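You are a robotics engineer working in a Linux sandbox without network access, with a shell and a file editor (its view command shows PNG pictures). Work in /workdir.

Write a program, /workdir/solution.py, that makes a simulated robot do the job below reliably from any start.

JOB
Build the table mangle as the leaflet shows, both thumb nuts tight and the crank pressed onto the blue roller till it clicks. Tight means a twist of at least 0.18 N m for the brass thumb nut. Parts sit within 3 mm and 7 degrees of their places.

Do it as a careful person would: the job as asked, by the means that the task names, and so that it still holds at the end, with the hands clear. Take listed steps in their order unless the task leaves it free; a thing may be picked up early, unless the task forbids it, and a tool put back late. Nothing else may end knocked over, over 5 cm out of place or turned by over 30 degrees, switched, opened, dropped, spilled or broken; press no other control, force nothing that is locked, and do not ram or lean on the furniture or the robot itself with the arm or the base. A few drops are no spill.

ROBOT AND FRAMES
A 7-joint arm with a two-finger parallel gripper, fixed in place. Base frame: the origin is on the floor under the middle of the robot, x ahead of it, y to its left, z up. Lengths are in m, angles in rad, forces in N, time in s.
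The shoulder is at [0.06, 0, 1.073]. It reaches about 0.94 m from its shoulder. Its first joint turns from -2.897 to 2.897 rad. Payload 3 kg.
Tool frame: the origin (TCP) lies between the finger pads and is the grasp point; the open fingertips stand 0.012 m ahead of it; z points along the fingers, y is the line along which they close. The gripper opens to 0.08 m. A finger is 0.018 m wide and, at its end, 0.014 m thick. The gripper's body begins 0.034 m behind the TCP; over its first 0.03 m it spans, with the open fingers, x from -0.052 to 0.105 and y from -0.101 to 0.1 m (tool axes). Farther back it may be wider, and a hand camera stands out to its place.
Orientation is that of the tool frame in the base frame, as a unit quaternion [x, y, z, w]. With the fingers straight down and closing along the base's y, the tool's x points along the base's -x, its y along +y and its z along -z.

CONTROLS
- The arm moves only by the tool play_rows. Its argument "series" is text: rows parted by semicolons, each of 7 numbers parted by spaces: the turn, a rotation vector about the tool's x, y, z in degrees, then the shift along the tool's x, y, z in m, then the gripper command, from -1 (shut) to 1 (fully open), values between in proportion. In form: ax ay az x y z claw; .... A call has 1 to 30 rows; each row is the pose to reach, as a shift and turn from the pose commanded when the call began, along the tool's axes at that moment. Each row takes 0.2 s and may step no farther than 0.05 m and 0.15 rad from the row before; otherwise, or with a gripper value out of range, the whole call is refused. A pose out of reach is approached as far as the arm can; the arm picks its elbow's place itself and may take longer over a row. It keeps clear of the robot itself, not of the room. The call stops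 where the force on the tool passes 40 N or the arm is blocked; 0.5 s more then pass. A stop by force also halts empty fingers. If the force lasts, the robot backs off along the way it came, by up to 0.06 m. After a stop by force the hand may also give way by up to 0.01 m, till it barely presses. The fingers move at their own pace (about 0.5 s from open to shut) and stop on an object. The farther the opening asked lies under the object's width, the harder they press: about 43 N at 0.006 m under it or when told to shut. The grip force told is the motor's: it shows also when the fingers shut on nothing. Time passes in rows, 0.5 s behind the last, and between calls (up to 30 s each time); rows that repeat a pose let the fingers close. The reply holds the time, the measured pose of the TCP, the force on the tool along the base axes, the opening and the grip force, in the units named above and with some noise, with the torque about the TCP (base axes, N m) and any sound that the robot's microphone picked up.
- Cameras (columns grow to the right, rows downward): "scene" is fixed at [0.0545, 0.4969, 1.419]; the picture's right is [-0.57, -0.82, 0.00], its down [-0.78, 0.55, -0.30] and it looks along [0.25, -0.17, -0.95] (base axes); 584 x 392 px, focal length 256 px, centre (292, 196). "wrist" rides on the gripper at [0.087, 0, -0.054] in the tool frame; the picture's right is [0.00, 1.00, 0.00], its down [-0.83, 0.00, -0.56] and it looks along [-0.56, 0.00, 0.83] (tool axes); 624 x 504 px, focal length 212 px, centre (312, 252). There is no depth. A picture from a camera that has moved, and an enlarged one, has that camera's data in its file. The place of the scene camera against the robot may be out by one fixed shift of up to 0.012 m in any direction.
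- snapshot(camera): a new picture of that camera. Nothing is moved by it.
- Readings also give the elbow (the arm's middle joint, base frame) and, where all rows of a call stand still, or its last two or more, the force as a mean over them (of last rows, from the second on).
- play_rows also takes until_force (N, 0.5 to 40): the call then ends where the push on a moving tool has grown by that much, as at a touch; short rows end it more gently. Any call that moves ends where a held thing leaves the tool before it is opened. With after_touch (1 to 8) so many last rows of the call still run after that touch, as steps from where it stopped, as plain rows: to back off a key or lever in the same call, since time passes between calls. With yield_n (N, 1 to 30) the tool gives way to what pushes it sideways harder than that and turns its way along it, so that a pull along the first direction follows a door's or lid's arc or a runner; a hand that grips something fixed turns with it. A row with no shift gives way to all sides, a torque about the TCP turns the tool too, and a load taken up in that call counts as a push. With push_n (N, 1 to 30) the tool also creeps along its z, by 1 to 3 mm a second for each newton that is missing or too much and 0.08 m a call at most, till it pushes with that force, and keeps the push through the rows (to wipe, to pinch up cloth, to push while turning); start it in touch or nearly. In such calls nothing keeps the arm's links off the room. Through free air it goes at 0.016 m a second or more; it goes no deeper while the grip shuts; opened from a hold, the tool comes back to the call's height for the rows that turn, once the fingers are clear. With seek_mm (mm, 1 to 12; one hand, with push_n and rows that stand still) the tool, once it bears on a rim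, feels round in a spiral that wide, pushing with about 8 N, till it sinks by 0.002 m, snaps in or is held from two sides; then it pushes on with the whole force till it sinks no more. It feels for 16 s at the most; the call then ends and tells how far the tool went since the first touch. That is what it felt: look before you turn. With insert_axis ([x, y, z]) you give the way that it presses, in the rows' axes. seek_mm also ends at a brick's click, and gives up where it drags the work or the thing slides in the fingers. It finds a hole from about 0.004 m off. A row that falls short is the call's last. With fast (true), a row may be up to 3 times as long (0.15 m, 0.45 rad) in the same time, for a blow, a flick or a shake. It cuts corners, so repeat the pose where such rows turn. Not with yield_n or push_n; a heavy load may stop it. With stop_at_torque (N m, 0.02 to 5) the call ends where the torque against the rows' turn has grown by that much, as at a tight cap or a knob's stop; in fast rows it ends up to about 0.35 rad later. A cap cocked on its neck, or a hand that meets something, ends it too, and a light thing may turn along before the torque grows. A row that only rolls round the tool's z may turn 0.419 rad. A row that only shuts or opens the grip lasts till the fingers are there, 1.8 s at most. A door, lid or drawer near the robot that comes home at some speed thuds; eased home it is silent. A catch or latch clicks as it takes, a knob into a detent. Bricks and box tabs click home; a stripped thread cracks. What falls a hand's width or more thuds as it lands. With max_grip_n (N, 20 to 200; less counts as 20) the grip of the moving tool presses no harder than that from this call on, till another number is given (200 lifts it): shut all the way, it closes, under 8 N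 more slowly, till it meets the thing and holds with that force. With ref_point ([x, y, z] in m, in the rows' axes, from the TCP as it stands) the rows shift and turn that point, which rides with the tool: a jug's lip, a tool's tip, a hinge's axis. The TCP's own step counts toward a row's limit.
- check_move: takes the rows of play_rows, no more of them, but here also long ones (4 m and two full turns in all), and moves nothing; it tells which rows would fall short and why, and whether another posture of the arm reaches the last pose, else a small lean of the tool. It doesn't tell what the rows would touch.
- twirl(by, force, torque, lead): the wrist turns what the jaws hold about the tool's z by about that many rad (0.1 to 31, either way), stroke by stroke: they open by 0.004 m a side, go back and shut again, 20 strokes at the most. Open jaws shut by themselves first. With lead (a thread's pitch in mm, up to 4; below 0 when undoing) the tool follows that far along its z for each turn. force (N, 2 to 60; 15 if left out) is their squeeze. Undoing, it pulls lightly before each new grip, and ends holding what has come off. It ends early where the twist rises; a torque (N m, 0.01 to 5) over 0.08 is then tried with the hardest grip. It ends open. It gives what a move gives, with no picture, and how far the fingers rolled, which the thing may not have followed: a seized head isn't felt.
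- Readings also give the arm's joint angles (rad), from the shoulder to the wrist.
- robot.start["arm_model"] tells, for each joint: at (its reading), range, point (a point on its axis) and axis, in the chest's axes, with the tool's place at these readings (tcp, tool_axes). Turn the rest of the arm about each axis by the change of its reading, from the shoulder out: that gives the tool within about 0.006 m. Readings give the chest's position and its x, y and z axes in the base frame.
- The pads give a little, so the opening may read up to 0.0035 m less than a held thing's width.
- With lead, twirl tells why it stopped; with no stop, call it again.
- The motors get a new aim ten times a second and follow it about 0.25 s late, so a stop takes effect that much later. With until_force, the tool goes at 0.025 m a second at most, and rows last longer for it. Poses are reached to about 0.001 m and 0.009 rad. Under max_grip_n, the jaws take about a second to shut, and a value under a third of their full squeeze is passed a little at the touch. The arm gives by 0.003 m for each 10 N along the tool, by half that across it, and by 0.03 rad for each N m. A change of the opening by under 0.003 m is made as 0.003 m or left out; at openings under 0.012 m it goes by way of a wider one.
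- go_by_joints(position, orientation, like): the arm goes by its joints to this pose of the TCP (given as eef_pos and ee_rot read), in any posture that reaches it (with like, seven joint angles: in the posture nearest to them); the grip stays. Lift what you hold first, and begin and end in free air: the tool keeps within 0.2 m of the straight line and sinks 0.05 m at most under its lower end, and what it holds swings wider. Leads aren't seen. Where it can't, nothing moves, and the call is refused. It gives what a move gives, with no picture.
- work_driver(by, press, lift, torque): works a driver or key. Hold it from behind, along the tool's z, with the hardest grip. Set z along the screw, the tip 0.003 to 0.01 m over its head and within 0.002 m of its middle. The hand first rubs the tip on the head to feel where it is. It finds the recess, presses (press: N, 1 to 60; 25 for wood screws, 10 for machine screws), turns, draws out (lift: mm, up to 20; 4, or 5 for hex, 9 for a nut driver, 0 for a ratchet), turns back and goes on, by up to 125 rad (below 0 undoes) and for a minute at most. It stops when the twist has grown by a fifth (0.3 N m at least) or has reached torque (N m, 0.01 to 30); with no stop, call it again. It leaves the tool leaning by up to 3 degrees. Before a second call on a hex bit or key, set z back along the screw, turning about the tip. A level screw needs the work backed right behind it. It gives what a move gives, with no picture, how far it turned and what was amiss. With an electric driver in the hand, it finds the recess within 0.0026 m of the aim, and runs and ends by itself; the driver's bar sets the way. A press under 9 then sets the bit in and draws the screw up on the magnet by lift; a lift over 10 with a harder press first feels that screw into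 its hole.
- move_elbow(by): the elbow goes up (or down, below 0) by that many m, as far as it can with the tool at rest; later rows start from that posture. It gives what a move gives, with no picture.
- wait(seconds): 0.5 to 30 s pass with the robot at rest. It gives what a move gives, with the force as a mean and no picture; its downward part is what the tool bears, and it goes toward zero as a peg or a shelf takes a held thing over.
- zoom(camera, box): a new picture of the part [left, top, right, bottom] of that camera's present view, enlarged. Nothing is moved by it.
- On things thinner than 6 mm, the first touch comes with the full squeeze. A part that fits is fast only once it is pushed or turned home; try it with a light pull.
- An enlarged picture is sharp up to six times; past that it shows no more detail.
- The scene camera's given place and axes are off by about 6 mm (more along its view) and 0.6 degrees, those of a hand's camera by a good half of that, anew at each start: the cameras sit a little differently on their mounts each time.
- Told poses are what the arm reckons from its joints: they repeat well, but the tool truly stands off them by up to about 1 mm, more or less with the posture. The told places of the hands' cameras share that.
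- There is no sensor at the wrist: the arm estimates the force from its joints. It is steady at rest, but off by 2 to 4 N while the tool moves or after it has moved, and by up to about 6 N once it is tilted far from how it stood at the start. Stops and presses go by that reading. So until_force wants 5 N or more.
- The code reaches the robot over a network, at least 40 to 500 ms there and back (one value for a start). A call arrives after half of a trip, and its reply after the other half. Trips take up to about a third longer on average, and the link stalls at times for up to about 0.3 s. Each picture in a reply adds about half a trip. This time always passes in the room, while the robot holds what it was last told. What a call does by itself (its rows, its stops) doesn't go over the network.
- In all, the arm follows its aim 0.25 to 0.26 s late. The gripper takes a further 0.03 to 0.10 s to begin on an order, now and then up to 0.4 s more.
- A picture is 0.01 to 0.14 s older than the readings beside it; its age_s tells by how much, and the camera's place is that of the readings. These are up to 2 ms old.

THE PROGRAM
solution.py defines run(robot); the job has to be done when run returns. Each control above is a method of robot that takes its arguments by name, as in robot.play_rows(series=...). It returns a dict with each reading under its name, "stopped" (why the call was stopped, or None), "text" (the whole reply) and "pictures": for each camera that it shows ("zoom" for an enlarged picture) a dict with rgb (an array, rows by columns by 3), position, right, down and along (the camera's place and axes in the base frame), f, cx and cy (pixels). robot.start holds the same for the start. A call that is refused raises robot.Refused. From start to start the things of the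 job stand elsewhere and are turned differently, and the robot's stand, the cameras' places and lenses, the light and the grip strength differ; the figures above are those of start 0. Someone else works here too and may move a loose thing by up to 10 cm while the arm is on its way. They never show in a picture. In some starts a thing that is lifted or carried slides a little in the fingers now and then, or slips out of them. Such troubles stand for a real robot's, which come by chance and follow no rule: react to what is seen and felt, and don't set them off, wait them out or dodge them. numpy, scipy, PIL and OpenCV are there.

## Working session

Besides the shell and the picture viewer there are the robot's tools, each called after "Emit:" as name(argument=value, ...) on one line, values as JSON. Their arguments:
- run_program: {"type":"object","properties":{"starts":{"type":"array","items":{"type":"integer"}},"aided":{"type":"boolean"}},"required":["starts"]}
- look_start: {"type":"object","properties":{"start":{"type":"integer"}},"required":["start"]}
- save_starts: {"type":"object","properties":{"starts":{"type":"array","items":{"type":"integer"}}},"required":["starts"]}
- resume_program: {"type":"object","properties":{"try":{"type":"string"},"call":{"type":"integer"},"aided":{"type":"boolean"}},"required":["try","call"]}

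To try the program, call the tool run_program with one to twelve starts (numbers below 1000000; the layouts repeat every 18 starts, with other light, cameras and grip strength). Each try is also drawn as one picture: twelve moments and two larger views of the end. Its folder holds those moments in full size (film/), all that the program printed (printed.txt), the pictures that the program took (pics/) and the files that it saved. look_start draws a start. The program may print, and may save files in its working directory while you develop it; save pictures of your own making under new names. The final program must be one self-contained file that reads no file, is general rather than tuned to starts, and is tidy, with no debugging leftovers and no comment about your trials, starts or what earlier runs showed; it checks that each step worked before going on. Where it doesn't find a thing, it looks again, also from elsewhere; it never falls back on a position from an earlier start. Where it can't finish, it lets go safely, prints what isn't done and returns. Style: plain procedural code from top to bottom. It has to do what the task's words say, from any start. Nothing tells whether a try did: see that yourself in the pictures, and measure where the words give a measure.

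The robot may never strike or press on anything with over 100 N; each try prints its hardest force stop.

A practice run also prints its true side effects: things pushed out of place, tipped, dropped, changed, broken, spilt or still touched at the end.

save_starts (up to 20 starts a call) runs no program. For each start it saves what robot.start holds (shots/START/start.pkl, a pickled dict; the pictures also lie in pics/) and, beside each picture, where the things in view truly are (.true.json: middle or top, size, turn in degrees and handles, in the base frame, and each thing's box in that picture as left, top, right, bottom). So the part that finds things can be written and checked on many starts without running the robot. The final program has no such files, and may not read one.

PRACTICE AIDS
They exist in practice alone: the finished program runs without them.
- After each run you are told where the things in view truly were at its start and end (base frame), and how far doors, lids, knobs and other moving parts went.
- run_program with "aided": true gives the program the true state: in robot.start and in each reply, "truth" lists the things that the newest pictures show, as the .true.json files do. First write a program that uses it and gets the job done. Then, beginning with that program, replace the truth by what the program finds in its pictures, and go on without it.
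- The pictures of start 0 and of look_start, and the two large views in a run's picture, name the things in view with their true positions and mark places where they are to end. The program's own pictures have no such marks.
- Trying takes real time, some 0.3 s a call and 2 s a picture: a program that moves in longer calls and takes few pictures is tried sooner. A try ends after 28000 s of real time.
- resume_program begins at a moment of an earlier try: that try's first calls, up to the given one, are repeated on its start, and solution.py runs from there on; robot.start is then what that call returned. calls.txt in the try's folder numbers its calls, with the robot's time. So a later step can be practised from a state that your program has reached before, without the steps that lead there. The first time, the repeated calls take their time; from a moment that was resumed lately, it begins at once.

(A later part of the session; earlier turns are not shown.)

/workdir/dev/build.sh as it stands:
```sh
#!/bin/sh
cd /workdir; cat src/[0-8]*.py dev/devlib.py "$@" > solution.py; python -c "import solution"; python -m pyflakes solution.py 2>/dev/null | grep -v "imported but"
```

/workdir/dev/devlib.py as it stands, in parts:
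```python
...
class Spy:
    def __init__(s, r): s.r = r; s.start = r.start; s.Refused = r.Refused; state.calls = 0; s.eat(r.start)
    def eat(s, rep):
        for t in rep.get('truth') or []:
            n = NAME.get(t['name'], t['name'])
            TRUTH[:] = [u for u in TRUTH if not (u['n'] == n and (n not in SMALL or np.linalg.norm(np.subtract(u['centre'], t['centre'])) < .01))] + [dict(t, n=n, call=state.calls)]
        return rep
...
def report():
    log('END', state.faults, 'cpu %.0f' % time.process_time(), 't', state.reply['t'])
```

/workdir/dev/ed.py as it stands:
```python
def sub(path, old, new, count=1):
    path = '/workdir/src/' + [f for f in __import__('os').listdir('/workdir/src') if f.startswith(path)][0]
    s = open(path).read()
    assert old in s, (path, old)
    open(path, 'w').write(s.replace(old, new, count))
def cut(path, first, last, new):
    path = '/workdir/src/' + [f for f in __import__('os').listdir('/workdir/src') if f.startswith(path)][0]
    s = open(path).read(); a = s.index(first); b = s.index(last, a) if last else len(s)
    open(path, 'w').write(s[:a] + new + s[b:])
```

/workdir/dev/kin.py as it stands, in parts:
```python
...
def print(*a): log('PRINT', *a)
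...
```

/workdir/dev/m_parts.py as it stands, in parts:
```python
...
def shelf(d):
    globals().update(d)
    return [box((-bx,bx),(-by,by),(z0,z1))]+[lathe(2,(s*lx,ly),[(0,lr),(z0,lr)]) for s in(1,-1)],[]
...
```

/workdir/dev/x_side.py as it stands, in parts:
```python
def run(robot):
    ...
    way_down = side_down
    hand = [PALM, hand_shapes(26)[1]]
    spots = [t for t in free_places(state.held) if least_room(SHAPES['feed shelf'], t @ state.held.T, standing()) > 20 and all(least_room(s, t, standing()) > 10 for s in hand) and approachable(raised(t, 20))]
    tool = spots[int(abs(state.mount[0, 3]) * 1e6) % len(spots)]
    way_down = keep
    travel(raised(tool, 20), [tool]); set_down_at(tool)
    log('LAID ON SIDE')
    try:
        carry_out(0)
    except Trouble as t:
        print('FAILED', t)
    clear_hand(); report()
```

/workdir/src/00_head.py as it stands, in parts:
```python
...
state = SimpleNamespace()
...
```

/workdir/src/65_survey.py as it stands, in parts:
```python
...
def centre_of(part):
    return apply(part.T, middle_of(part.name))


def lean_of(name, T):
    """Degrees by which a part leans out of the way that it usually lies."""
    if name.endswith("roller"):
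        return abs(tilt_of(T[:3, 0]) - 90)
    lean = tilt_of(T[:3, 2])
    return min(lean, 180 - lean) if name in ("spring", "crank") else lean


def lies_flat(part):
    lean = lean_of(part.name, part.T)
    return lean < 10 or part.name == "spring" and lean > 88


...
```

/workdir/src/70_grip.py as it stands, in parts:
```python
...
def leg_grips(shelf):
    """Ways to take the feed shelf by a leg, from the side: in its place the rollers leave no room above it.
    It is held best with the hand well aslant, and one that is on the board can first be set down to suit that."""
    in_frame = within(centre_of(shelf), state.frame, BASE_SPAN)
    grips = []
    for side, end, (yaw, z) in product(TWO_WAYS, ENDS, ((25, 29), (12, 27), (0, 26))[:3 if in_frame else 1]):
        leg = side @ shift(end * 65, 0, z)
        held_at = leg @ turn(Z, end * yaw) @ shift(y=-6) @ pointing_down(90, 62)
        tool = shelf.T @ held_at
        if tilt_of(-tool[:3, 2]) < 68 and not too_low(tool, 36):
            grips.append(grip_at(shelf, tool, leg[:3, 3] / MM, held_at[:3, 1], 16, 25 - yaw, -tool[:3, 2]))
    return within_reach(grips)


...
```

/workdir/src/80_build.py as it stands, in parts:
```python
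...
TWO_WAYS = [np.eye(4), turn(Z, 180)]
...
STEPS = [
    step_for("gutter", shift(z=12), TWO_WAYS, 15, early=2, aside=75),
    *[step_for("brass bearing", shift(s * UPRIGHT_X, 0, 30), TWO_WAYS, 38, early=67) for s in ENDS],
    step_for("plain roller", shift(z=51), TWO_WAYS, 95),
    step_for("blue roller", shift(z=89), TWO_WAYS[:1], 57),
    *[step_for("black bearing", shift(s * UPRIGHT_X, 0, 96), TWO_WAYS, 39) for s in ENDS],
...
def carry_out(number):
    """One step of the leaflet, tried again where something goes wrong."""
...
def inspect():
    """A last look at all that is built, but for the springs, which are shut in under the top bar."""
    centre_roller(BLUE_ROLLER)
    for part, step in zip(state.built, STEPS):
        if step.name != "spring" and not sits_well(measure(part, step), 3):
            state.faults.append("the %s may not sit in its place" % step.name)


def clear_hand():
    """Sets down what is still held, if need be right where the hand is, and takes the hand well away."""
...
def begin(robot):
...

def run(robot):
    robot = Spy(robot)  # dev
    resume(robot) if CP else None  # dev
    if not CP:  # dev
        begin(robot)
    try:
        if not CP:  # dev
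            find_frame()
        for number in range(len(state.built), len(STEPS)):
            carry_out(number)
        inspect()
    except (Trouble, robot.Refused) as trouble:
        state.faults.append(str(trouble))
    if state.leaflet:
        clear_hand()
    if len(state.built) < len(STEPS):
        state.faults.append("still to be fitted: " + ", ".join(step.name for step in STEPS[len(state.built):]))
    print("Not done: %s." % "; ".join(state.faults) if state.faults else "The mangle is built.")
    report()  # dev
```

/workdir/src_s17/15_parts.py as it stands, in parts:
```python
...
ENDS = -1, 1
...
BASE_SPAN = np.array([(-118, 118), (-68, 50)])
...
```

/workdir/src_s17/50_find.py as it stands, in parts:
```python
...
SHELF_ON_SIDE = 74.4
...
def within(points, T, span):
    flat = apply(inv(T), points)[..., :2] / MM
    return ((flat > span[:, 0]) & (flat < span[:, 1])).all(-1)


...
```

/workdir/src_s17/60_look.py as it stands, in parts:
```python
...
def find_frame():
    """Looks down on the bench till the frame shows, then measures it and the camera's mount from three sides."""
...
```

```bash
cd /workdir && cat > /tmp/e3.py <<'E'
exec(open('dev/ed.py').read())
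sub('70', '''    It is held best with the hand well aslant, and one that is on the board can first be set down to suit that."""
    in_frame = within(centre_of(shelf), state.frame, BASE_SPAN)
    grips = []
    for side, end, (yaw, z) in product(TWO_WAYS, ENDS, ((25, 29), (12, 27), (0, 26))[:3 if in_frame else 1]):''',
'''    It is held best with the hand well aslant, and one that stands on the board can be set down to suit that."""
    stands = lean_of(shelf.name, shelf.T) < 10 and not within(centre_of(shelf), state.frame, BASE_SPAN)
    grips = []
    for side, end, (yaw, z) in product(TWO_WAYS, ENDS, ((25, 29), (12, 27), (0, 26))[:1 if stands else 3]):''')
sub('65', '''    return lean < 10 or part.name == "spring" and lean > 88
''', '''    return lean < 10 or abs(lean - {"spring": 90, "feed shelf": SHELF_ON_SIDE}.get(part.name, 0)) < 2
''')
E
python /tmp/e3.py && python - <<'E'
s=open('/workdir/dev/x_side.py').read()
s=s.replace("""    try:
        carry_out(0)
""","""    limit = state.calls + 130; eat = robot.eat
    class Enough(Exception): pass
    def capped(rep):
        if state.calls > limit: raise Enough()
        return eat(rep)
    robot.eat = capped
    try:
        carry_out(0)
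    except Enough:
        return print('CAPPED')
""")
open('/workdir/dev/x_side.py','w').write(s)
E
sh dev/build.sh dev/x_side.py; grep -n "lies_flat" src/*.py
```

```text
src/65_survey.py:20:def lies_flat(part):
src/65_survey.py:83:        elif most < (0.78 if name in SMALL else 0.62) or not lies_flat(best):
src/65_survey.py:89:        lead = ODD_LEAD * (2 if name == "spring" else 1) if odd and best and lies_flat(best) else 0
```

Emit:
run_program(starts=[160,161,164,165], aided=true)

```text
start 160: the program ran to its end; ended at 278 s after 123 calls; force stops 0; side effects: none; picture: runs/058_start160/film.png
truly, at the start (base frame, m): table mangle frame middle [0.518, 0.419, 0.808], turned -45.0 degrees; mangle gutter middle [0.438, 0.344, 0.737], turned -45.0 degrees; plain roller middle [0.757, 0.212, 0.748], turned -134.0 degrees; drive roller middle [0.712, 0.151, 0.748], turned -137.0 degrees; brass bearing middle [0.2, 0.336, 0.732], turned -150.0 degrees; black bearing middle [0.277, 0.574, 0.741], turned -178.0 degrees; coil spring middle [0.361, 0.502, 0.741], turned -45.0 degrees; brass bearing middle [0.269, 0.495, 0.736], turned -40.0 degrees; black bearing middle [0.334, 0.36, 0.741], turned 57.0 degrees; coil spring middle [0.286, 0.383, 0.741], turned 163.0 degrees; mangle top bar middle [0.346, 0.622, 0.742], turned -45.0 degrees; feed shelf middle [0.162, 0.465, 0.757], turned -9.0 degrees; brass thumb nut middle [0.298, 0.31, 0.737], turned 69.0 degrees; brass thumb nut middle [0.102, 0.604, 0.732], turned 37.0 degrees; black roller crank middle [0.546, 0.069, 0.739], turned 34.0 degrees; grey work board middle [0.467, 0.325, 0.732], turned -45.0 degrees
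truly, at the end (base frame, m): table mangle frame middle [0.518, 0.419, 0.808], turned -45.0 degrees; mangle gutter middle [0.438, 0.344, 0.737], turned -45.0 degrees; plain roller middle [0.757, 0.212, 0.748], turned -134.0 degrees; drive roller middle [0.712, 0.151, 0.748], turned -137.0 degrees; brass bearing middle [0.2, 0.336, 0.732], turned -150.0 degrees; black bearing middle [0.277, 0.574, 0.741], turned -178.0 degrees; coil spring middle [0.361, 0.502, 0.741], turned -45.0 degrees; brass bearing middle [0.269, 0.495, 0.736], turned -40.0 degrees; black bearing middle [0.334, 0.36, 0.741], turned 57.0 degrees; coil spring middle [0.327, 0.465, 0.741], turned 172.0 degrees; mangle top bar middle [0.346, 0.622, 0.742], turned -45.0 degrees; feed shelf middle [0.488, 0.389, 0.769], turned 135.0 degrees; brass thumb nut middle [0.298, 0.31, 0.737], turned 69.0 degrees; brass thumb nut middle [0.102, 0.604, 0.732], turned 37.0 degrees; black roller crank middle [0.546, 0.069, 0.739], turned 34.0 degrees; grey work board middle [0.467, 0.325, 0.732], turned -45.0 degrees

start 161: the program ran to its end; ended at 223 s after 103 calls; force stops 0; side effects: none; picture: runs/058_start161/film.png
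truly, at the start (base frame, m): table mangle frame middle [0.471, -0.456, 0.808], turned -135.0 degrees; mangle gutter middle [0.208, -0.436, 0.737], turned 131.0 degrees; plain roller middle [0.263, -0.693, 0.748], turned 137.0 degrees; drive roller middle [0.202, -0.648, 0.748], turned 133.0 degrees; brass bearing middle [0.422, -0.273, 0.736], turned 19.0 degrees; black bearing middle [0.354, -0.287, 0.741], turned 54.0 degrees; coil spring middle [0.555, -0.299, 0.741], turned -135.0 degrees; brass bearing middle [0.598, -0.204, 0.736], turned -7.0 degrees; black bearing middle [0.384, -0.194, 0.741], turned -146.0 degrees; coil spring middle [0.673, -0.095, 0.741], turned 148.0 degrees; mangle top bar middle [0.675, -0.285, 0.742], turned -135.0 degrees; feed shelf middle [0.557, -0.105, 0.757], turned 47.0 degrees; brass thumb nut middle [0.668, -0.198, 0.737], turned -23.0 degrees; brass thumb nut middle [0.728, -0.139, 0.737], turned 37.0 degrees; black roller crank middle [0.329, -0.401, 0.739], turned -72.0 degrees; grey work board middle [0.378, -0.404, 0.732], turned -135.0 degrees
truly, at the end (base frame, m): table mangle frame middle [0.471, -0.456, 0.808], turned -135.0 degrees; mangle gutter middle [0.208, -0.436, 0.737], turned 131.0 degrees; plain roller middle [0.263, -0.693, 0.748], turned 137.0 degrees; drive roller middle [0.202, -0.648, 0.748], turned 133.0 degrees; brass bearing middle [0.422, -0.273, 0.736], turned 19.0 degrees; black bearing middle [0.354, -0.287, 0.741], turned 54.0 degrees; coil spring middle [0.555, -0.299, 0.741], turned -135.0 degrees; brass bearing middle [0.598, -0.204, 0.736], turned -7.0 degrees; black bearing middle [0.384, -0.194, 0.741], turned -146.0 degrees; coil spring middle [0.673, -0.095, 0.741], turned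 148.0 degrees; mangle top bar middle [0.675, -0.285, 0.742], turned -135.0 degrees; feed shelf middle [0.441, -0.426, 0.769], turned 45.0 degrees; brass thumb nut middle [0.668, -0.198, 0.737], turned -23.0 degrees; brass thumb nut middle [0.728, -0.139, 0.737], turned 37.0 degrees; black roller crank middle [0.329, -0.401, 0.739], turned -72.0 degrees; grey work board middle [0.378, -0.404, 0.732], turned -135.0 degrees

start 164: the program ran to its end; ended at 267 s after 109 calls; force stops 0; side effects: none; picture: runs/058_start164/film.png
truly, at the start (base frame, m): table mangle frame middle [0.613, 0.03, 0.808], turned -90.0 degrees; mangle gutter middle [0.453, 0.087, 0.737], turned 82.0 degrees; plain roller middle [0.635, -0.285, 0.748], turned -178.0 degrees; drive roller middle [0.56, -0.296, 0.748], turned 178.0 degrees; brass bearing middle [0.363, 0.004, 0.736], turned 67.0 degrees; black bearing middle [0.325, 0.349, 0.736], turned 176.0 degrees; coil spring middle [0.56, 0.2, 0.741], turned -90.0 degrees; brass bearing middle [0.466, 0.297, 0.736], turned 45.0 degrees; black bearing middle [0.462, 0.423, 0.741], turned 167.0 degrees; coil spring middle [0.468, 0.242, 0.741], turned 78.0 degrees; mangle top bar middle [0.635, 0.295, 0.742], turned -90.0 degrees; feed shelf middle [0.4, 0.29, 0.757], turned -90.0 degrees; brass thumb nut middle [0.327, 0.304, 0.73], turned 99.0 degrees; brass thumb nut middle [0.545, 0.427, 0.737], turned -25.0 degrees; black roller crank middle [0.49, -0.093, 0.739], turned 7.0 degrees; grey work board middle [0.51, 0.0, 0.732], turned -90.0 degrees
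truly, at the end (base frame, m): table mangle frame middle [0.613, 0.03, 0.808], turned -90.0 degrees; mangle gutter middle [0.453, 0.087, 0.737], turned 82.0 degrees; plain roller middle [0.635, -0.285, 0.748], turned -178.0 degrees; drive roller middle [0.56, -0.296, 0.748], turned 178.0 degrees; brass bearing middle [0.363, 0.004, 0.736], turned 67.0 degrees; black bearing middle [0.325, 0.349, 0.736], turned 176.0 degrees; coil spring middle [0.56, 0.2, 0.741], turned -90.0 degrees; brass bearing middle [0.466, 0.297, 0.736], turned 45.0 degrees; black bearing middle [0.462, 0.423, 0.741], turned 167.0 degrees; coil spring middle [0.468, 0.242, 0.741], turned 78.0 degrees; mangle top bar middle [0.635, 0.295, 0.742], turned -90.0 degrees; feed shelf middle [0.57, 0.03, 0.769], turned -90.0 degrees; brass thumb nut middle [0.327, 0.304, 0.73], turned 99.0 degrees; brass thumb nut middle [0.545, 0.427, 0.737], turned -25.0 degrees; black roller crank middle [0.49, -0.093, 0.739], turned 7.0 degrees; grey work board middle [0.51, 0.0, 0.732], turned -90.0 degrees

start 165: the program ran to its end; ended at 228 s after 107 calls; force stops 0; side effects: none; picture: runs/058_start165/film.png
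truly, at the start (base frame, m): table mangle frame middle [0.491, 0.515, 0.808], turned -44.0 degrees; mangle gutter middle [0.352, 0.359, 0.737], turned 11.0 degrees; plain roller middle [0.731, 0.31, 0.748], turned -132.0 degrees; drive roller middle [0.687, 0.248, 0.748], turned -136.0 degrees; brass bearing middle [0.287, 0.526, 0.736], turned -123.0 degrees; black bearing middle [0.288, 0.452, 0.741], turned 23.0 degrees; coil spring middle [0.332, 0.596, 0.741], turned -44.0 degrees; brass bearing middle [0.268, 0.6, 0.736], turned -3.0 degrees; black bearing middle [0.164, 0.458, 0.741], turned 76.0 degrees; coil spring middle [0.231, 0.545, 0.741], turned 175.0 degrees; mangle top bar middle [0.316, 0.716, 0.742], turned -44.0 degrees; feed shelf middle [0.095, 0.562, 0.757], turned 157.0 degrees; brass thumb nut middle [0.149, 0.667, 0.737], turned -179.0 degrees; brass thumb nut middle [0.153, 0.731, 0.737], turned -170.0 degrees; black roller crank middle [0.611, 0.23, 0.739], turned -56.0 degrees; grey work board middle [0.44, 0.42, 0.732], turned -44.0 degrees
truly, at the end (base frame, m): table mangle frame middle [0.491, 0.515, 0.808], turned -44.0 degrees; mangle gutter middle [0.352, 0.359, 0.737], turned 11.0 degrees; plain roller middle [0.731, 0.31, 0.748], turned -132.0 degrees; drive roller middle [0.687, 0.248, 0.748], turned -136.0 degrees; brass bearing middle [0.287, 0.526, 0.736], turned -123.0 degrees; black bearing middle [0.288, 0.452, 0.741], turned 23.0 degrees; coil spring middle [0.332, 0.596, 0.741], turned -44.0 degrees; brass bearing middle [0.268, 0.6, 0.736], turned -3.0 degrees; black bearing middle [0.164, 0.458, 0.741], turned 76.0 degrees; coil spring middle [0.231, 0.545, 0.741], turned 175.0 degrees; mangle top bar middle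 [0.316, 0.716, 0.742], turned -44.0 degrees; feed shelf middle [0.46, 0.484, 0.769], turned 136.0 degrees; brass thumb nut middle [0.149, 0.667, 0.737], turned -179.0 degrees; brass thumb nut middle [0.153, 0.731, 0.737], turned -170.0 degrees; black roller crank middle [0.611, 0.23, 0.739], turned -56.0 degrees; grey work board middle [0.44, 0.42, 0.732], turned -44.0 degrees
```

```bash
cd /workdir; for s in 160 161 164 165; do sed -n '/LAID ON SIDE/,$p' runs/058_start$s/log.txt | grep -E "grip feed|in hand|WENT|SITS|TROUBLE|frame here" | cut -c1-150; echo; done; sed -n '60,$p' src/50_find.py
```

```text
[92] grip feed shelf [-65.   0.  27.] [ 0.98 -0.21  0.  ] tilt -12 30
[98] in hand 0.91/0.96 w 14.7 [ 0.7  0.6 -0.3 -0.2  0.2  0.1] [-3.  -0.   0.9 -0.4  0.3 -0. ]
[101] in hand 0.12/0.97 w 14.3 [ 0. -0. -0. -0. -0. -0.] [ 2.5 -2.5  9.1  6.5  0.1 -4. ]
[103] in hand 0.96/0.96 w 14.3 [ 0. -0.  0. -0. -0. -0.] [-0.  0.  0. -0. -0. -0.]
[104] frame here 0.91 [-0.2  0.3  0.1 -0.1 -0.  -0. ]
[122] SITS feed shelf 0.92 [-0.3  0.2 -0.3] 0.5 truth [0.  1.1 0.1] T0 frame [ 0.2 -0.1 -0.5]

[73] grip feed shelf [65. -0. 27.] [-0.98  0.21  0.  ] tilt -11 30
[79] in hand 0.93/0.92 w 14.8 [-0.3  0.1 -0.1 -0.1  0.2  0. ] [-0.2  0.   0.2 -0.1  0.6  0.1]
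[83] in hand 0.15/0.97 w 14.4 [ 0. -0.  0. -0. -0. -0.] [ 5.3 -2.4  8.6  7.2 -0.  -4.1]
[85] in hand 0.95/0.95 w 14.4 [ 0.  0.  0. -0. -0. -0.] [ 0.   0.  -0.1 -0.  -0.1 -0. ]
[86] frame here 0.90 [-0.6  0.1  0.1 -0.  -0.  -0. ]
[102] SITS feed shelf 0.91 [ 0.   0.8 -0.8] 0.7 truth [0.2 1.1 0.1] T0 frame [-0.2 -0.   0.3]

[79] grip feed shelf [65. -0. 29.] [-0.91  0.42  0.  ] tilt -8 30
[85] in hand 0.89/0.87 w 14.3 [-0.4  0.2 -0.1 -0.4  0.3  0. ] [-0.9 -0.  -1.6  0.1 -1.3  0.2]
[89] in hand 0.81/0.97 w 14.3 [ 0.  -0.  -0.  -0.1 -0.  -0.1] [ 0.6  0.  -1.1  0.2 -0.6 -0.1]
[90] frame here 0.90 [ 0.5  0.8  0.4 -0.1 -0.  -0.1]
[108] SITS feed shelf 0.81 [ 0.2 -0.2  0. ] 0.7 truth [-0.   0.5  0.1] T0 frame [ 0.5  0.2 -0.5]

[75] grip feed shelf [-65.   0.  27.] [-0.98 -0.21  0.  ] tilt -12 24
[81] in hand 0.91/0.92 w 14.9 [-0.9 -0.   0.1 -0.   0.1  0.1] [-0.8  0.   0.4 -0.   0.5  0.1]
[85] in hand 0.11/0.96 w 14.2 [ 0.  0. -0.  0.  0.  0.] [ 6.   3.3 10.6 -8.4  0.8  4.5]
[87] in hand 0.96/0.96 w 14.2 [-0. -0.  0.  0.  0. -0.] [-0. -0.  0.  0.  0.  0.]
[88] frame here 0.89 [ 0.3  0.8  0.3 -0.1  0.   0. ]
[106] SITS feed shelf 0.96 [ 0.2  0.  -0.4] 0.6 truth [-0.3 -0.3  0. ] T0 frame [-0.2  0.4  0.2]



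def board_colour(view):
    pixels = project(view, apply(state.board, box(range(-390, 460, 15), range(-265, -60, 15), (0,)) * MM))
    return np.median(sample(view.soft, pixels[inside(view, pixels)][None])[0], axis=0)


def tinted(name, pixels):
    """Which pixels have the part's colour, going by the board's grey. A bright light washes yellow out to white."""
    r, g, b = np.moveaxis(pixels / state.grey, -1, 0)
    warm, light = (r - b) / (r + b + 0.3), (r + g + b) / 3
    red = (r > 1.5 * g) & (np.abs(g - b) < 0.35 * (r - g))
    washed_out = (pixels[..., 0] > 243) & (pixels[..., 1] > 230)
    grey, yellow = np.abs(warm) < 0.13, ((warm > 0.13) | (warm > 0.03) & (light > 1.6) | washed_out) & ~red
    black = grey & (light < 0.9)
    return {"gutter": grey, "spring": grey & (light > 0.3), "top bar": red, "blue roller": warm < -0.13, "black bearing": black,
            "crank": yellow | black}.get(name, yellow)


def colour_share(name, views, T, screens):
    """How much of the part, so far as it shows, has its colour."""
    points, hits = apply(T, SHAPES[name]["filling"]), [np.zeros(3)]
    for view in views:
        pixels = project(view, points)
        shows = inside(view, pixels) & ~hidden(points, view.camera[:3, 3], [*view.screens, *screens])
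        hits.append(tinted(name, sample(view.soft, pixels[None])[0, shows]))
    return min(1, np.concatenate(hits).mean() / 0.8)


def widened(mask, pixels):
    size = 2 * int(round(pixels)) + 1
    return cv2.dilate(mask.astype(np.uint8), cv2.getStructuringElement(cv2.MORPH_ELLIPSE, (size, size))) > 0


def scale_of(view):
    """Pixels for each millimetre on the board."""
    return view.f * MM / (view.camera[2, 3] - state.board[2, 3])


def board_places(view):
    """For each pixel, the x and y at which it shows the board."""
    pixels = np.dstack(np.meshgrid(*map(np.arange, view.rgb.shape[1::-1]))) + 0.5
    return on_board(rays_to_height(view, pixels, state.board[2, 3]))[..., :2]


def standing_out(view):
    """The pixels that are unlike what lies along the board from them, and also unlike what lies across it."""
    corner = np.array([-560, -340, 0])
    grid = corner + 2 * np.dstack(np.meshgrid(np.arange(570), np.arange(250), [0]))
    flat = np.log(sample(view.soft, project(view, apply(state.board, grid * MM))) + 25)
    unlike = [np.linalg.norm(flat - median_filter(flat, size), axis=2) for size in ((1, 61, 1), (61, 1, 1))]
    return sample(np.minimum(*unlike), (board_places(view) - corner[:2]) / 2 + 0.5) > 0.3


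def stray_pixels(view, things):
    """The pixels of the work area that stand out or show a sharp edge, and that no known thing accounts for."""
    x, y = np.moveaxis(board_places(view), -1, 0)
    inward = np.minimum(np.minimum(x - BOARD_SPAN[0, 0], BOARD_SPAN[0, 1] - x),
                        np.minimum(y - BOARD_SPAN[1, 0], BOARD_SPAN[1, 1] - y))
    known = np.zeros(x.shape, bool)
    above_base = {"solids": FRAME["solids"][1:]}
    for shape, T in [(above_base, state.frame), (HOLDERS, state.board), (BASKETS, state.board), *state.leaflet,
                     *view.screens, *things]:
        known |= silhouette(view, shape, T) > 0
    columns, rows = edge_points(FRAME, state.frame, view, ())[1].astype(int).T
    known[rows, columns] = True
    detail = np.linalg.norm(view.soft - cv2.GaussianBlur(view.soft, (0, 0), 1.2), axis=2)
    sharp = (detail > 0.06 * (view.soft.mean(2) + 25)) & (np.abs(inward - 2) > 10) & (y > -300)
    shaded = widened(known | silhouette(view, FRAME, state.frame), 9 * scale_of(view))
    work_area = (np.abs(x - 10) < 550) & (y > -312) & (y < 130)
    return work_area & (sharp & ~widened(known, 3.5 * scale_of(view)) | view.odd & ~shaded)


def over_board(view, mask):
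    """The pixels of a mask as points just over the board."""
    return rays_to_height(view, np.argwhere(mask)[:, ::-1] + 0.5, state.board[2, 3] + 8 * MM)


def coils_in(view):
    """The view with nothing left in it but the patches that are finely striped all over, as a spring is."""
    if "coils" not in vars(view):
        mm = scale_of(view)
        fine = cv2.GaussianBlur(view.rgb.mean(2), (0, 0), max(0.6, 0.25 * mm))
        coarse = cv2.GaussianBlur(fine, (0, 0), max(1.8, 0.75 * mm))
        striped = widened(np.abs(fine - coarse) > 0.045 * (coarse + 25), mm)
        patches = np.float32(widened(~widened(~striped, 5 * mm), 4 * mm)[..., None] * state.grey)
        view.coils = SimpleNamespace(**{**vars(view), "rgb": patches, "soft": cv2.GaussianBlur(patches, (0, 0), 1)})
    return view.coils


def coil_match(T, view, taken):
    """How well a spring's outline and the striped patch round it cover one another, but for the pixels taken."""
    outline = silhouette(view, COIL_OUTLINE, T) > 0
    near = cv2.distanceTransform(np.uint8(~outline), cv2.DIST_L2, 3) < 5 * scale_of(view)
    patch = view.rgb.any(2) & near & (outline | ~taken)
    return (outline & patch).sum() / max(1, (outline | patch).sum())


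def refine_spring(guesses, views, screens):
    """A spring's coils offer edges everywhere, so it is fitted to its striped patch."""
    views = [coils_in(view) for view in views]
    taken = [widened(sum(silhouette(view, *screen) for screen in screens), scale_of(view)) for view in views]
    fits = [fit(COIL_OUTLINE, T, views, trust((6, 6, 0.03), (0.02, 0.02, 8)), (4, 3, 3, 3), screens)[0] for T in guesses]
    shares = [np.mean([coil_match(T, *seen) for seen in zip(views, taken)]) for T in fits]
    return fits[np.argmax(shares)], np.interp(max(shares), (0.35, 0.95), (0, 1)), 1


def best_above_ground(name, fits):
    """The best of the fits, as its pose and share; one that is sunk in the board or the table counts for nothing."""
    give = 2 if name in SMALL else 3.5
    return max(((T, share * (least_room(SHAPES[name], T, ground()[:2]) > -give)) for T, share, _ in fits),
               key=lambda found: found[1])


def refine(name, guesses, views, screens):
    """The best of the guesses, drawn onto the views, with the share of its edges and colour that they bear out.
    An overturned gutter shows a mere outline, which an upright one has too, so that counts for less."""
    if not guesses:
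        return None, 0, 0
    if name == "spring":
        return refine_spring(guesses, views, screens)
    shape, level = SHAPES[name], trust((6, 6, 0.3), (0.1, 0.1, 8))
    reaches = np.array([3, 2.5, 2, 1.5, 1, 0.7]) * (2.2 if name in LARGE else 1.5 if name == "crank" else 1)
    T, share = best_above_ground(name, [fit(shape, guess, views, level, reaches, screens) for guess in guesses])
    if name in LARGE:
        guesses = [T] + [slid for _, slid in search(shape, [T], views[0], 1.5, 45, 1, tinted(name, views[0].soft))]
        T, share, _ = best_fit(shape, guesses, views, level, reaches[2:], screens)
    if name in LARGE and share < 0.8:
        T, share, _ = best_fit(shape, [T @ shift(mm) for mm in range(-42, 43, 6)], views, level, reaches[2:], screens)
    free = trust((6, 6, 3), 3 if name in LARGE else 8)
    leaning = best_above_ground(name, [fit(shape, guess, views, free, reaches, screens) for guess in (T, *guesses)])
    if leaning[1] > share + ODD_LEAD:
        T, share = leaning
    if name in TOPPLED and share < 0.75 and tilt_of(T[:3, 2]) > 10:
        middle = pose(middle_of(name))
        rolled = [raised(T @ middle @ turn(X, roll) @ inv(middle), mm) for roll in range(-18, 19, 6) for mm in (-8, -4, 0, 4)]
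        guesses = [T] + [slid for _, slid in search(shape, rolled, views[0], 1.5, 12, 10, tinted(name, views[0].soft))]
        T, share, _ = best_fit(shape, guesses, views, trust((6, 6, 3), 3), reaches[1:], screens)
    return T, share * (0.8 if name == "gutter" and T[2, 2] < 0 else 1), colour_share(name, views, T, screens)


def guess_near(name, turns, spot, window, view, keep, lift=0):
    guesses = [raised(resting(name, T, spot), lift) for T in turns]
    shape, view = (COIL_OUTLINE, coils_in(view)) if name == "spring" else (SHAPES[name], view)
    return search(shape, guesses, view, 1 if name in SMALL else 2, window, keep, tinted(name, view.soft))


def large_parts(views, names, things):
    """The best match in the views for each of the named large parts, if it is good enough."""
    hunches = {name: [] for name in names}
    for view in views:
        points = over_board(view, stray_pixels(view, things))
        cells, counts = np.unique(np.round(points[:, :2] / 0.09), axis=0, return_counts=True)
        for x, y in cells[counts > 25 * scale_of(view) ** 2] * 0.09:
            for name in names:
                found = guess_near(name, usual_turns(name), np.array([x, y, state.board[2, 3]]), 50, view, 2)
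                hunches[name] += [(score, T, view) for score, T in found]
    matches = []
    for name in names:
        for _, T, view in sorted(hunches[name], key=lambda hunch: -hunch[0])[:8]:
            spot = apply(T, middle_of(name))
            others = [other for other in views if other is not view and inside(other, project(other, spot), 30)]
            T, edges, colour = refine(name, [T], [view] + others, things)
            shown = max(inside(v, project(v, apply(T, SHAPES[name]["p"]))).mean() for v in views)
            matches.append((edges * colour * shown, name, T))
    found = {}
    for score, name, T in sorted(matches, key=lambda match: -match[0]):
        others = [(FRAME, state.frame), *things, *placed(found.values())]
        if score > 0.4 and name not in found and least_room(SHAPES[name], T, others) > -4:
            log('   large %s %.2f' % (name, score), on_board(apply(T, middle_of(name))).round())  # dev
            found[name] = Part(name, T)
    return list(found.values())


def spot_of(view, mask):
    """Where a patch of pixels lies, its length and how much of it has the colour of each kind of part."""
    (x, y), sides, _ = cv2.minAreaRect(np.float32(over_board(view, mask)[:, :2] / MM))
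    place = np.array([x * MM, y * MM, ground_at(np.array([x * MM, y * MM, 0])) + 8 * MM])
    return SimpleNamespace(place=place, length=max(sides), breadth=min(sides), area=mask.sum() / scale_of(view) ** 2,
                           tints={name: tinted(name, view.soft[mask]).mean() for name in SHAPES})


def pieces_of(view, mask):
    """A patch of pixels, and where it is long enough for several small parts, also its pieces."""
    whole = spot_of(view, mask)
    count = min(4, int(whole.length / 25))
    if count < 2:
        return [whole]
    labels = np.full(mask.shape, -1)
    labels[mask] = kmeans2(over_board(view, mask), count, minit="++", seed=0)[1]
    pieces = [spot_of(view, labels == k) for k in np.unique(labels[mask])]
    for piece in pieces:
        piece.area /= 2
    return [whole] + pieces


def stray_spots(views, things):
    """The spots where something lies that is not among the known things; the plainest and those by the board first."""
    found = []
    for view in views:
        stray = stray_pixels(view, things)
        count, labels = cv2.connectedComponents(widened(stray, 4.5 * scale_of(view)).astype(np.uint8))
        patches = (stray & (labels == k) for k in range(1, count))
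        found += [spot for mask in patches if mask.sum() > 20 * scale_of(view) ** 2 for spot in pieces_of(view, mask)]
    spots = []
    for spot in sorted(found, key=lambda spot: -spot.area):
        if spot.breadth > 7 and all(np.linalg.norm(spot.place - other.place) > 16 * MM for other in spots):
            spots.append(spot)
    return sorted(spots, key=lambda spot: not within(spot.place, state.board, BOARD_SPAN + [[-40, 40], [-40, 10]]))
```

```bash
cd /workdir && cp -r src src_s18 && cat > /tmp/e4.py <<'E'
exec(open('dev/ed.py').read())
cut('80', 'def run(robot):', None, '''def run(robot):
    robot = Spy(robot)  # dev
    begin(robot)
    try:
        find_frame()
        for number in range(len(state.built), len(STEPS)):
            carry_out(number)
        inspect()
    except Exception as trouble:
        state.faults.append(str(trouble) if isinstance(trouble, Trouble) else repr(trouble))
    if state.leaflet:
        clear_hand()
    if len(state.built) < len(STEPS):
        state.faults.append("still to be fitted: " + ", ".join(step.name for step in STEPS[len(state.built):]))
    print("Not done: %s." % "; ".join(state.faults) if state.faults else "The mangle is built.")
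    report()  # dev
''')
s=open('dev/devlib.py').read()
s=s.replace("    def __init__(s, r): s.r = r; s.start = r.start; s.Refused = r.Refused; state.calls = 0; s.eat(r.start)",
"    def __init__(s, r):\n        s.r = r; s.start = r.start; s.Refused = r.Refused; state.calls = 0; s.eat(r.start)\n        if CP: globals().update(begin=resume, find_frame=lambda: None)")
open('dev/devlib.py','w').write(s)
E
python /tmp/e4.py
cat > dev/final.sh <<'E'
#!/bin/sh
cd /workdir; cat src/[0-8]*.py | grep -v '# dev$' | awk '/^# -------/{print ""} {print}' | cat -s | python -c "
import sys,re
s=sys.stdin.read()
s=re.sub(r'\n\n(?=(def |class |@|# -----))', '\n\n\n', s)
s=re.sub(r'(?m)^((?: {4}.*|class .*)\n)\n(?=[A-Za-z_])(?!def |class )', lambda m: m[1]+'\n\n', s)
open('${1:-solution.py}','w').write(s)"
E
cat > dev/lint.py <<'E'
import ast,sys,collections,re
src=open(sys.argv[1]).read(); tree=ast.parse(src)
loads=collections.Counter(n.id for n in ast.walk(tree) if isinstance(n,ast.Name) and isinstance(n.ctx,ast.Load))
top=set()
for n in tree.body:
    if isinstance(n,(ast.FunctionDef,ast.ClassDef)): top.add(n.name)
    elif isinstance(n,ast.Assign): top|={m.id for t in n.targets for m in ast.walk(t) if isinstance(m,ast.Name) and isinstance(m.ctx,ast.Store)}
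    elif isinstance(n,(ast.Import,ast.ImportFrom)): top|={(a.asname or a.name) for a in n.names}
print('unused top',[t for t in top if not loads[t]])
import builtins
for f in [n for n in tree.body if isinstance(n,ast.FunctionDef)]:
    st={m.id for m in ast.walk(f) if isinstance(m,ast.Name) and isinstance(m.ctx,ast.Store)}|{a.arg for m in ast.walk(f) if isinstance(m,ast.arguments) for a in m.args+m.kwonlyargs+[x for x in(m.vararg,m.kwarg) if x]}|{m.name for m in ast.walk(f) if isinstance(m,(ast.FunctionDef,ast.ExceptHandler)) and m is not f and m.name}
    ld={m.id for m in ast.walk(f) if isinstance(m,ast.Name) and isinstance(m.ctx,ast.Load)}
    if st-ld-{'_'}: print(f.name,'unused',st-ld-{'_'})
    if st&(top|set(dir(builtins)))-{'_'}: print(f.name,'shadows',st&(top|set(dir(builtins))))
    if ld-st-top-set(dir(builtins)): print(f.name,'UNDEFINED',ld-st-top-set(dir(builtins)))
for i,l in enumerate(src.split('\n'),1):
    if len(l)>120: print(i,len(l),l)
attrs=collections.defaultdict(set)
for n in ast.walk(tree):
    if isinstance(n,ast.Attribute) and isinstance(n.value,ast.Name) and n.value.id=='state': attrs[n.attr].add(type(n.ctx).__name__)
print({k:v for k,v in attrs.items() if 'Load' not in v})
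E
sh dev/final.sh /tmp/final.py && python dev/lint.py /tmp/final.py; wc /tmp/final.py
```

```text
unused top ['run']
make_shape unused {'along'}
gutter_shape unused {'y'}
nut_shape unused {'axis'}
nearest_edges shadows {'pick'}
calibrate unused {'misses'}
pick_room shadows {'play'}
seat_for shadows {'play'}
let_go shadows {'play'}
856 128     return {"gutter": grey, "spring": grey & (light > 0.3), "top bar": red, "blue roller": warm < -0.13, "black bearing": black,
943 121     fits = [fit(COIL_OUTLINE, T, views, trust((6, 6, 0.03), (0.02, 0.02, 8)), (4, 3, 3, 3), screens)[0] for T in guesses]
976 126         rolled = [raised(T @ middle @ turn(X, roll) @ inv(middle), mm) for roll in range(-18, 19, 6) for mm in (-8, -4, 0, 4)]
1290 123                     pair = [eye @ shift(y=side * 0.28 * height) @ pointing_down(0) @ pose(-CAMERA[:3, 3]) for side in ENDS]
1669 123             rolls, tilts = (0,) * int(abs(slope) < 12), (0,) if lean_of(part.name, part.T) < 5 and point[2] > 12 else tilts
1729 121     """The step's place, among its like turns, that leaves the hand most room and the joints some play; and that room."""
1889 125              - 100 * np.minimum(margins, 0.35) - np.repeat(np.minimum(room[room > 40], 40 + 1.3 * radius_of(held.name)), 12))
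1904 121                 and ground_at(extent(part.name, part.T)).min() == state.board[2, 3] and in_reach(raised(tool, 2 * HOVER))
1954 122     """The feed shelf is tall and tippy: before the hand goes down near it, it is looked at. Tells whether it is there."""
2107 121         move(pose(over_nut, state.aim[:3, :3]) @ turn(Z, np.clip(np.degrees(-0.5 - state.joints[6]), -170, 170)), step=2)
2173 123     *[step_for("thumb nut", shift(s * UPRIGHT_X, -s * STUD_Y, 142), ANY_WAY, 11, screw_on, early=6, lean=2) for s in ENDS],
2194 121         screens = [(FRAME, frame)] + [(SHAPES[other.name], seen @ other.T) for other in state.built if other is not part]
2244 122     grip_in_frame(part, [state.frame @ shift(x, 0, z + 3 * by_hub) @ pointing_down(yaw, tilt) for x, yaw, tilt in places],
2276 122         tool = grip_in_frame(spring, [state.frame @ shift(x, 0, 130) @ pointing_down(yaw) for yaw in (90, -90)], 17.2, 26)
{}
  2407  15692 115969 /tmp/final.py
```

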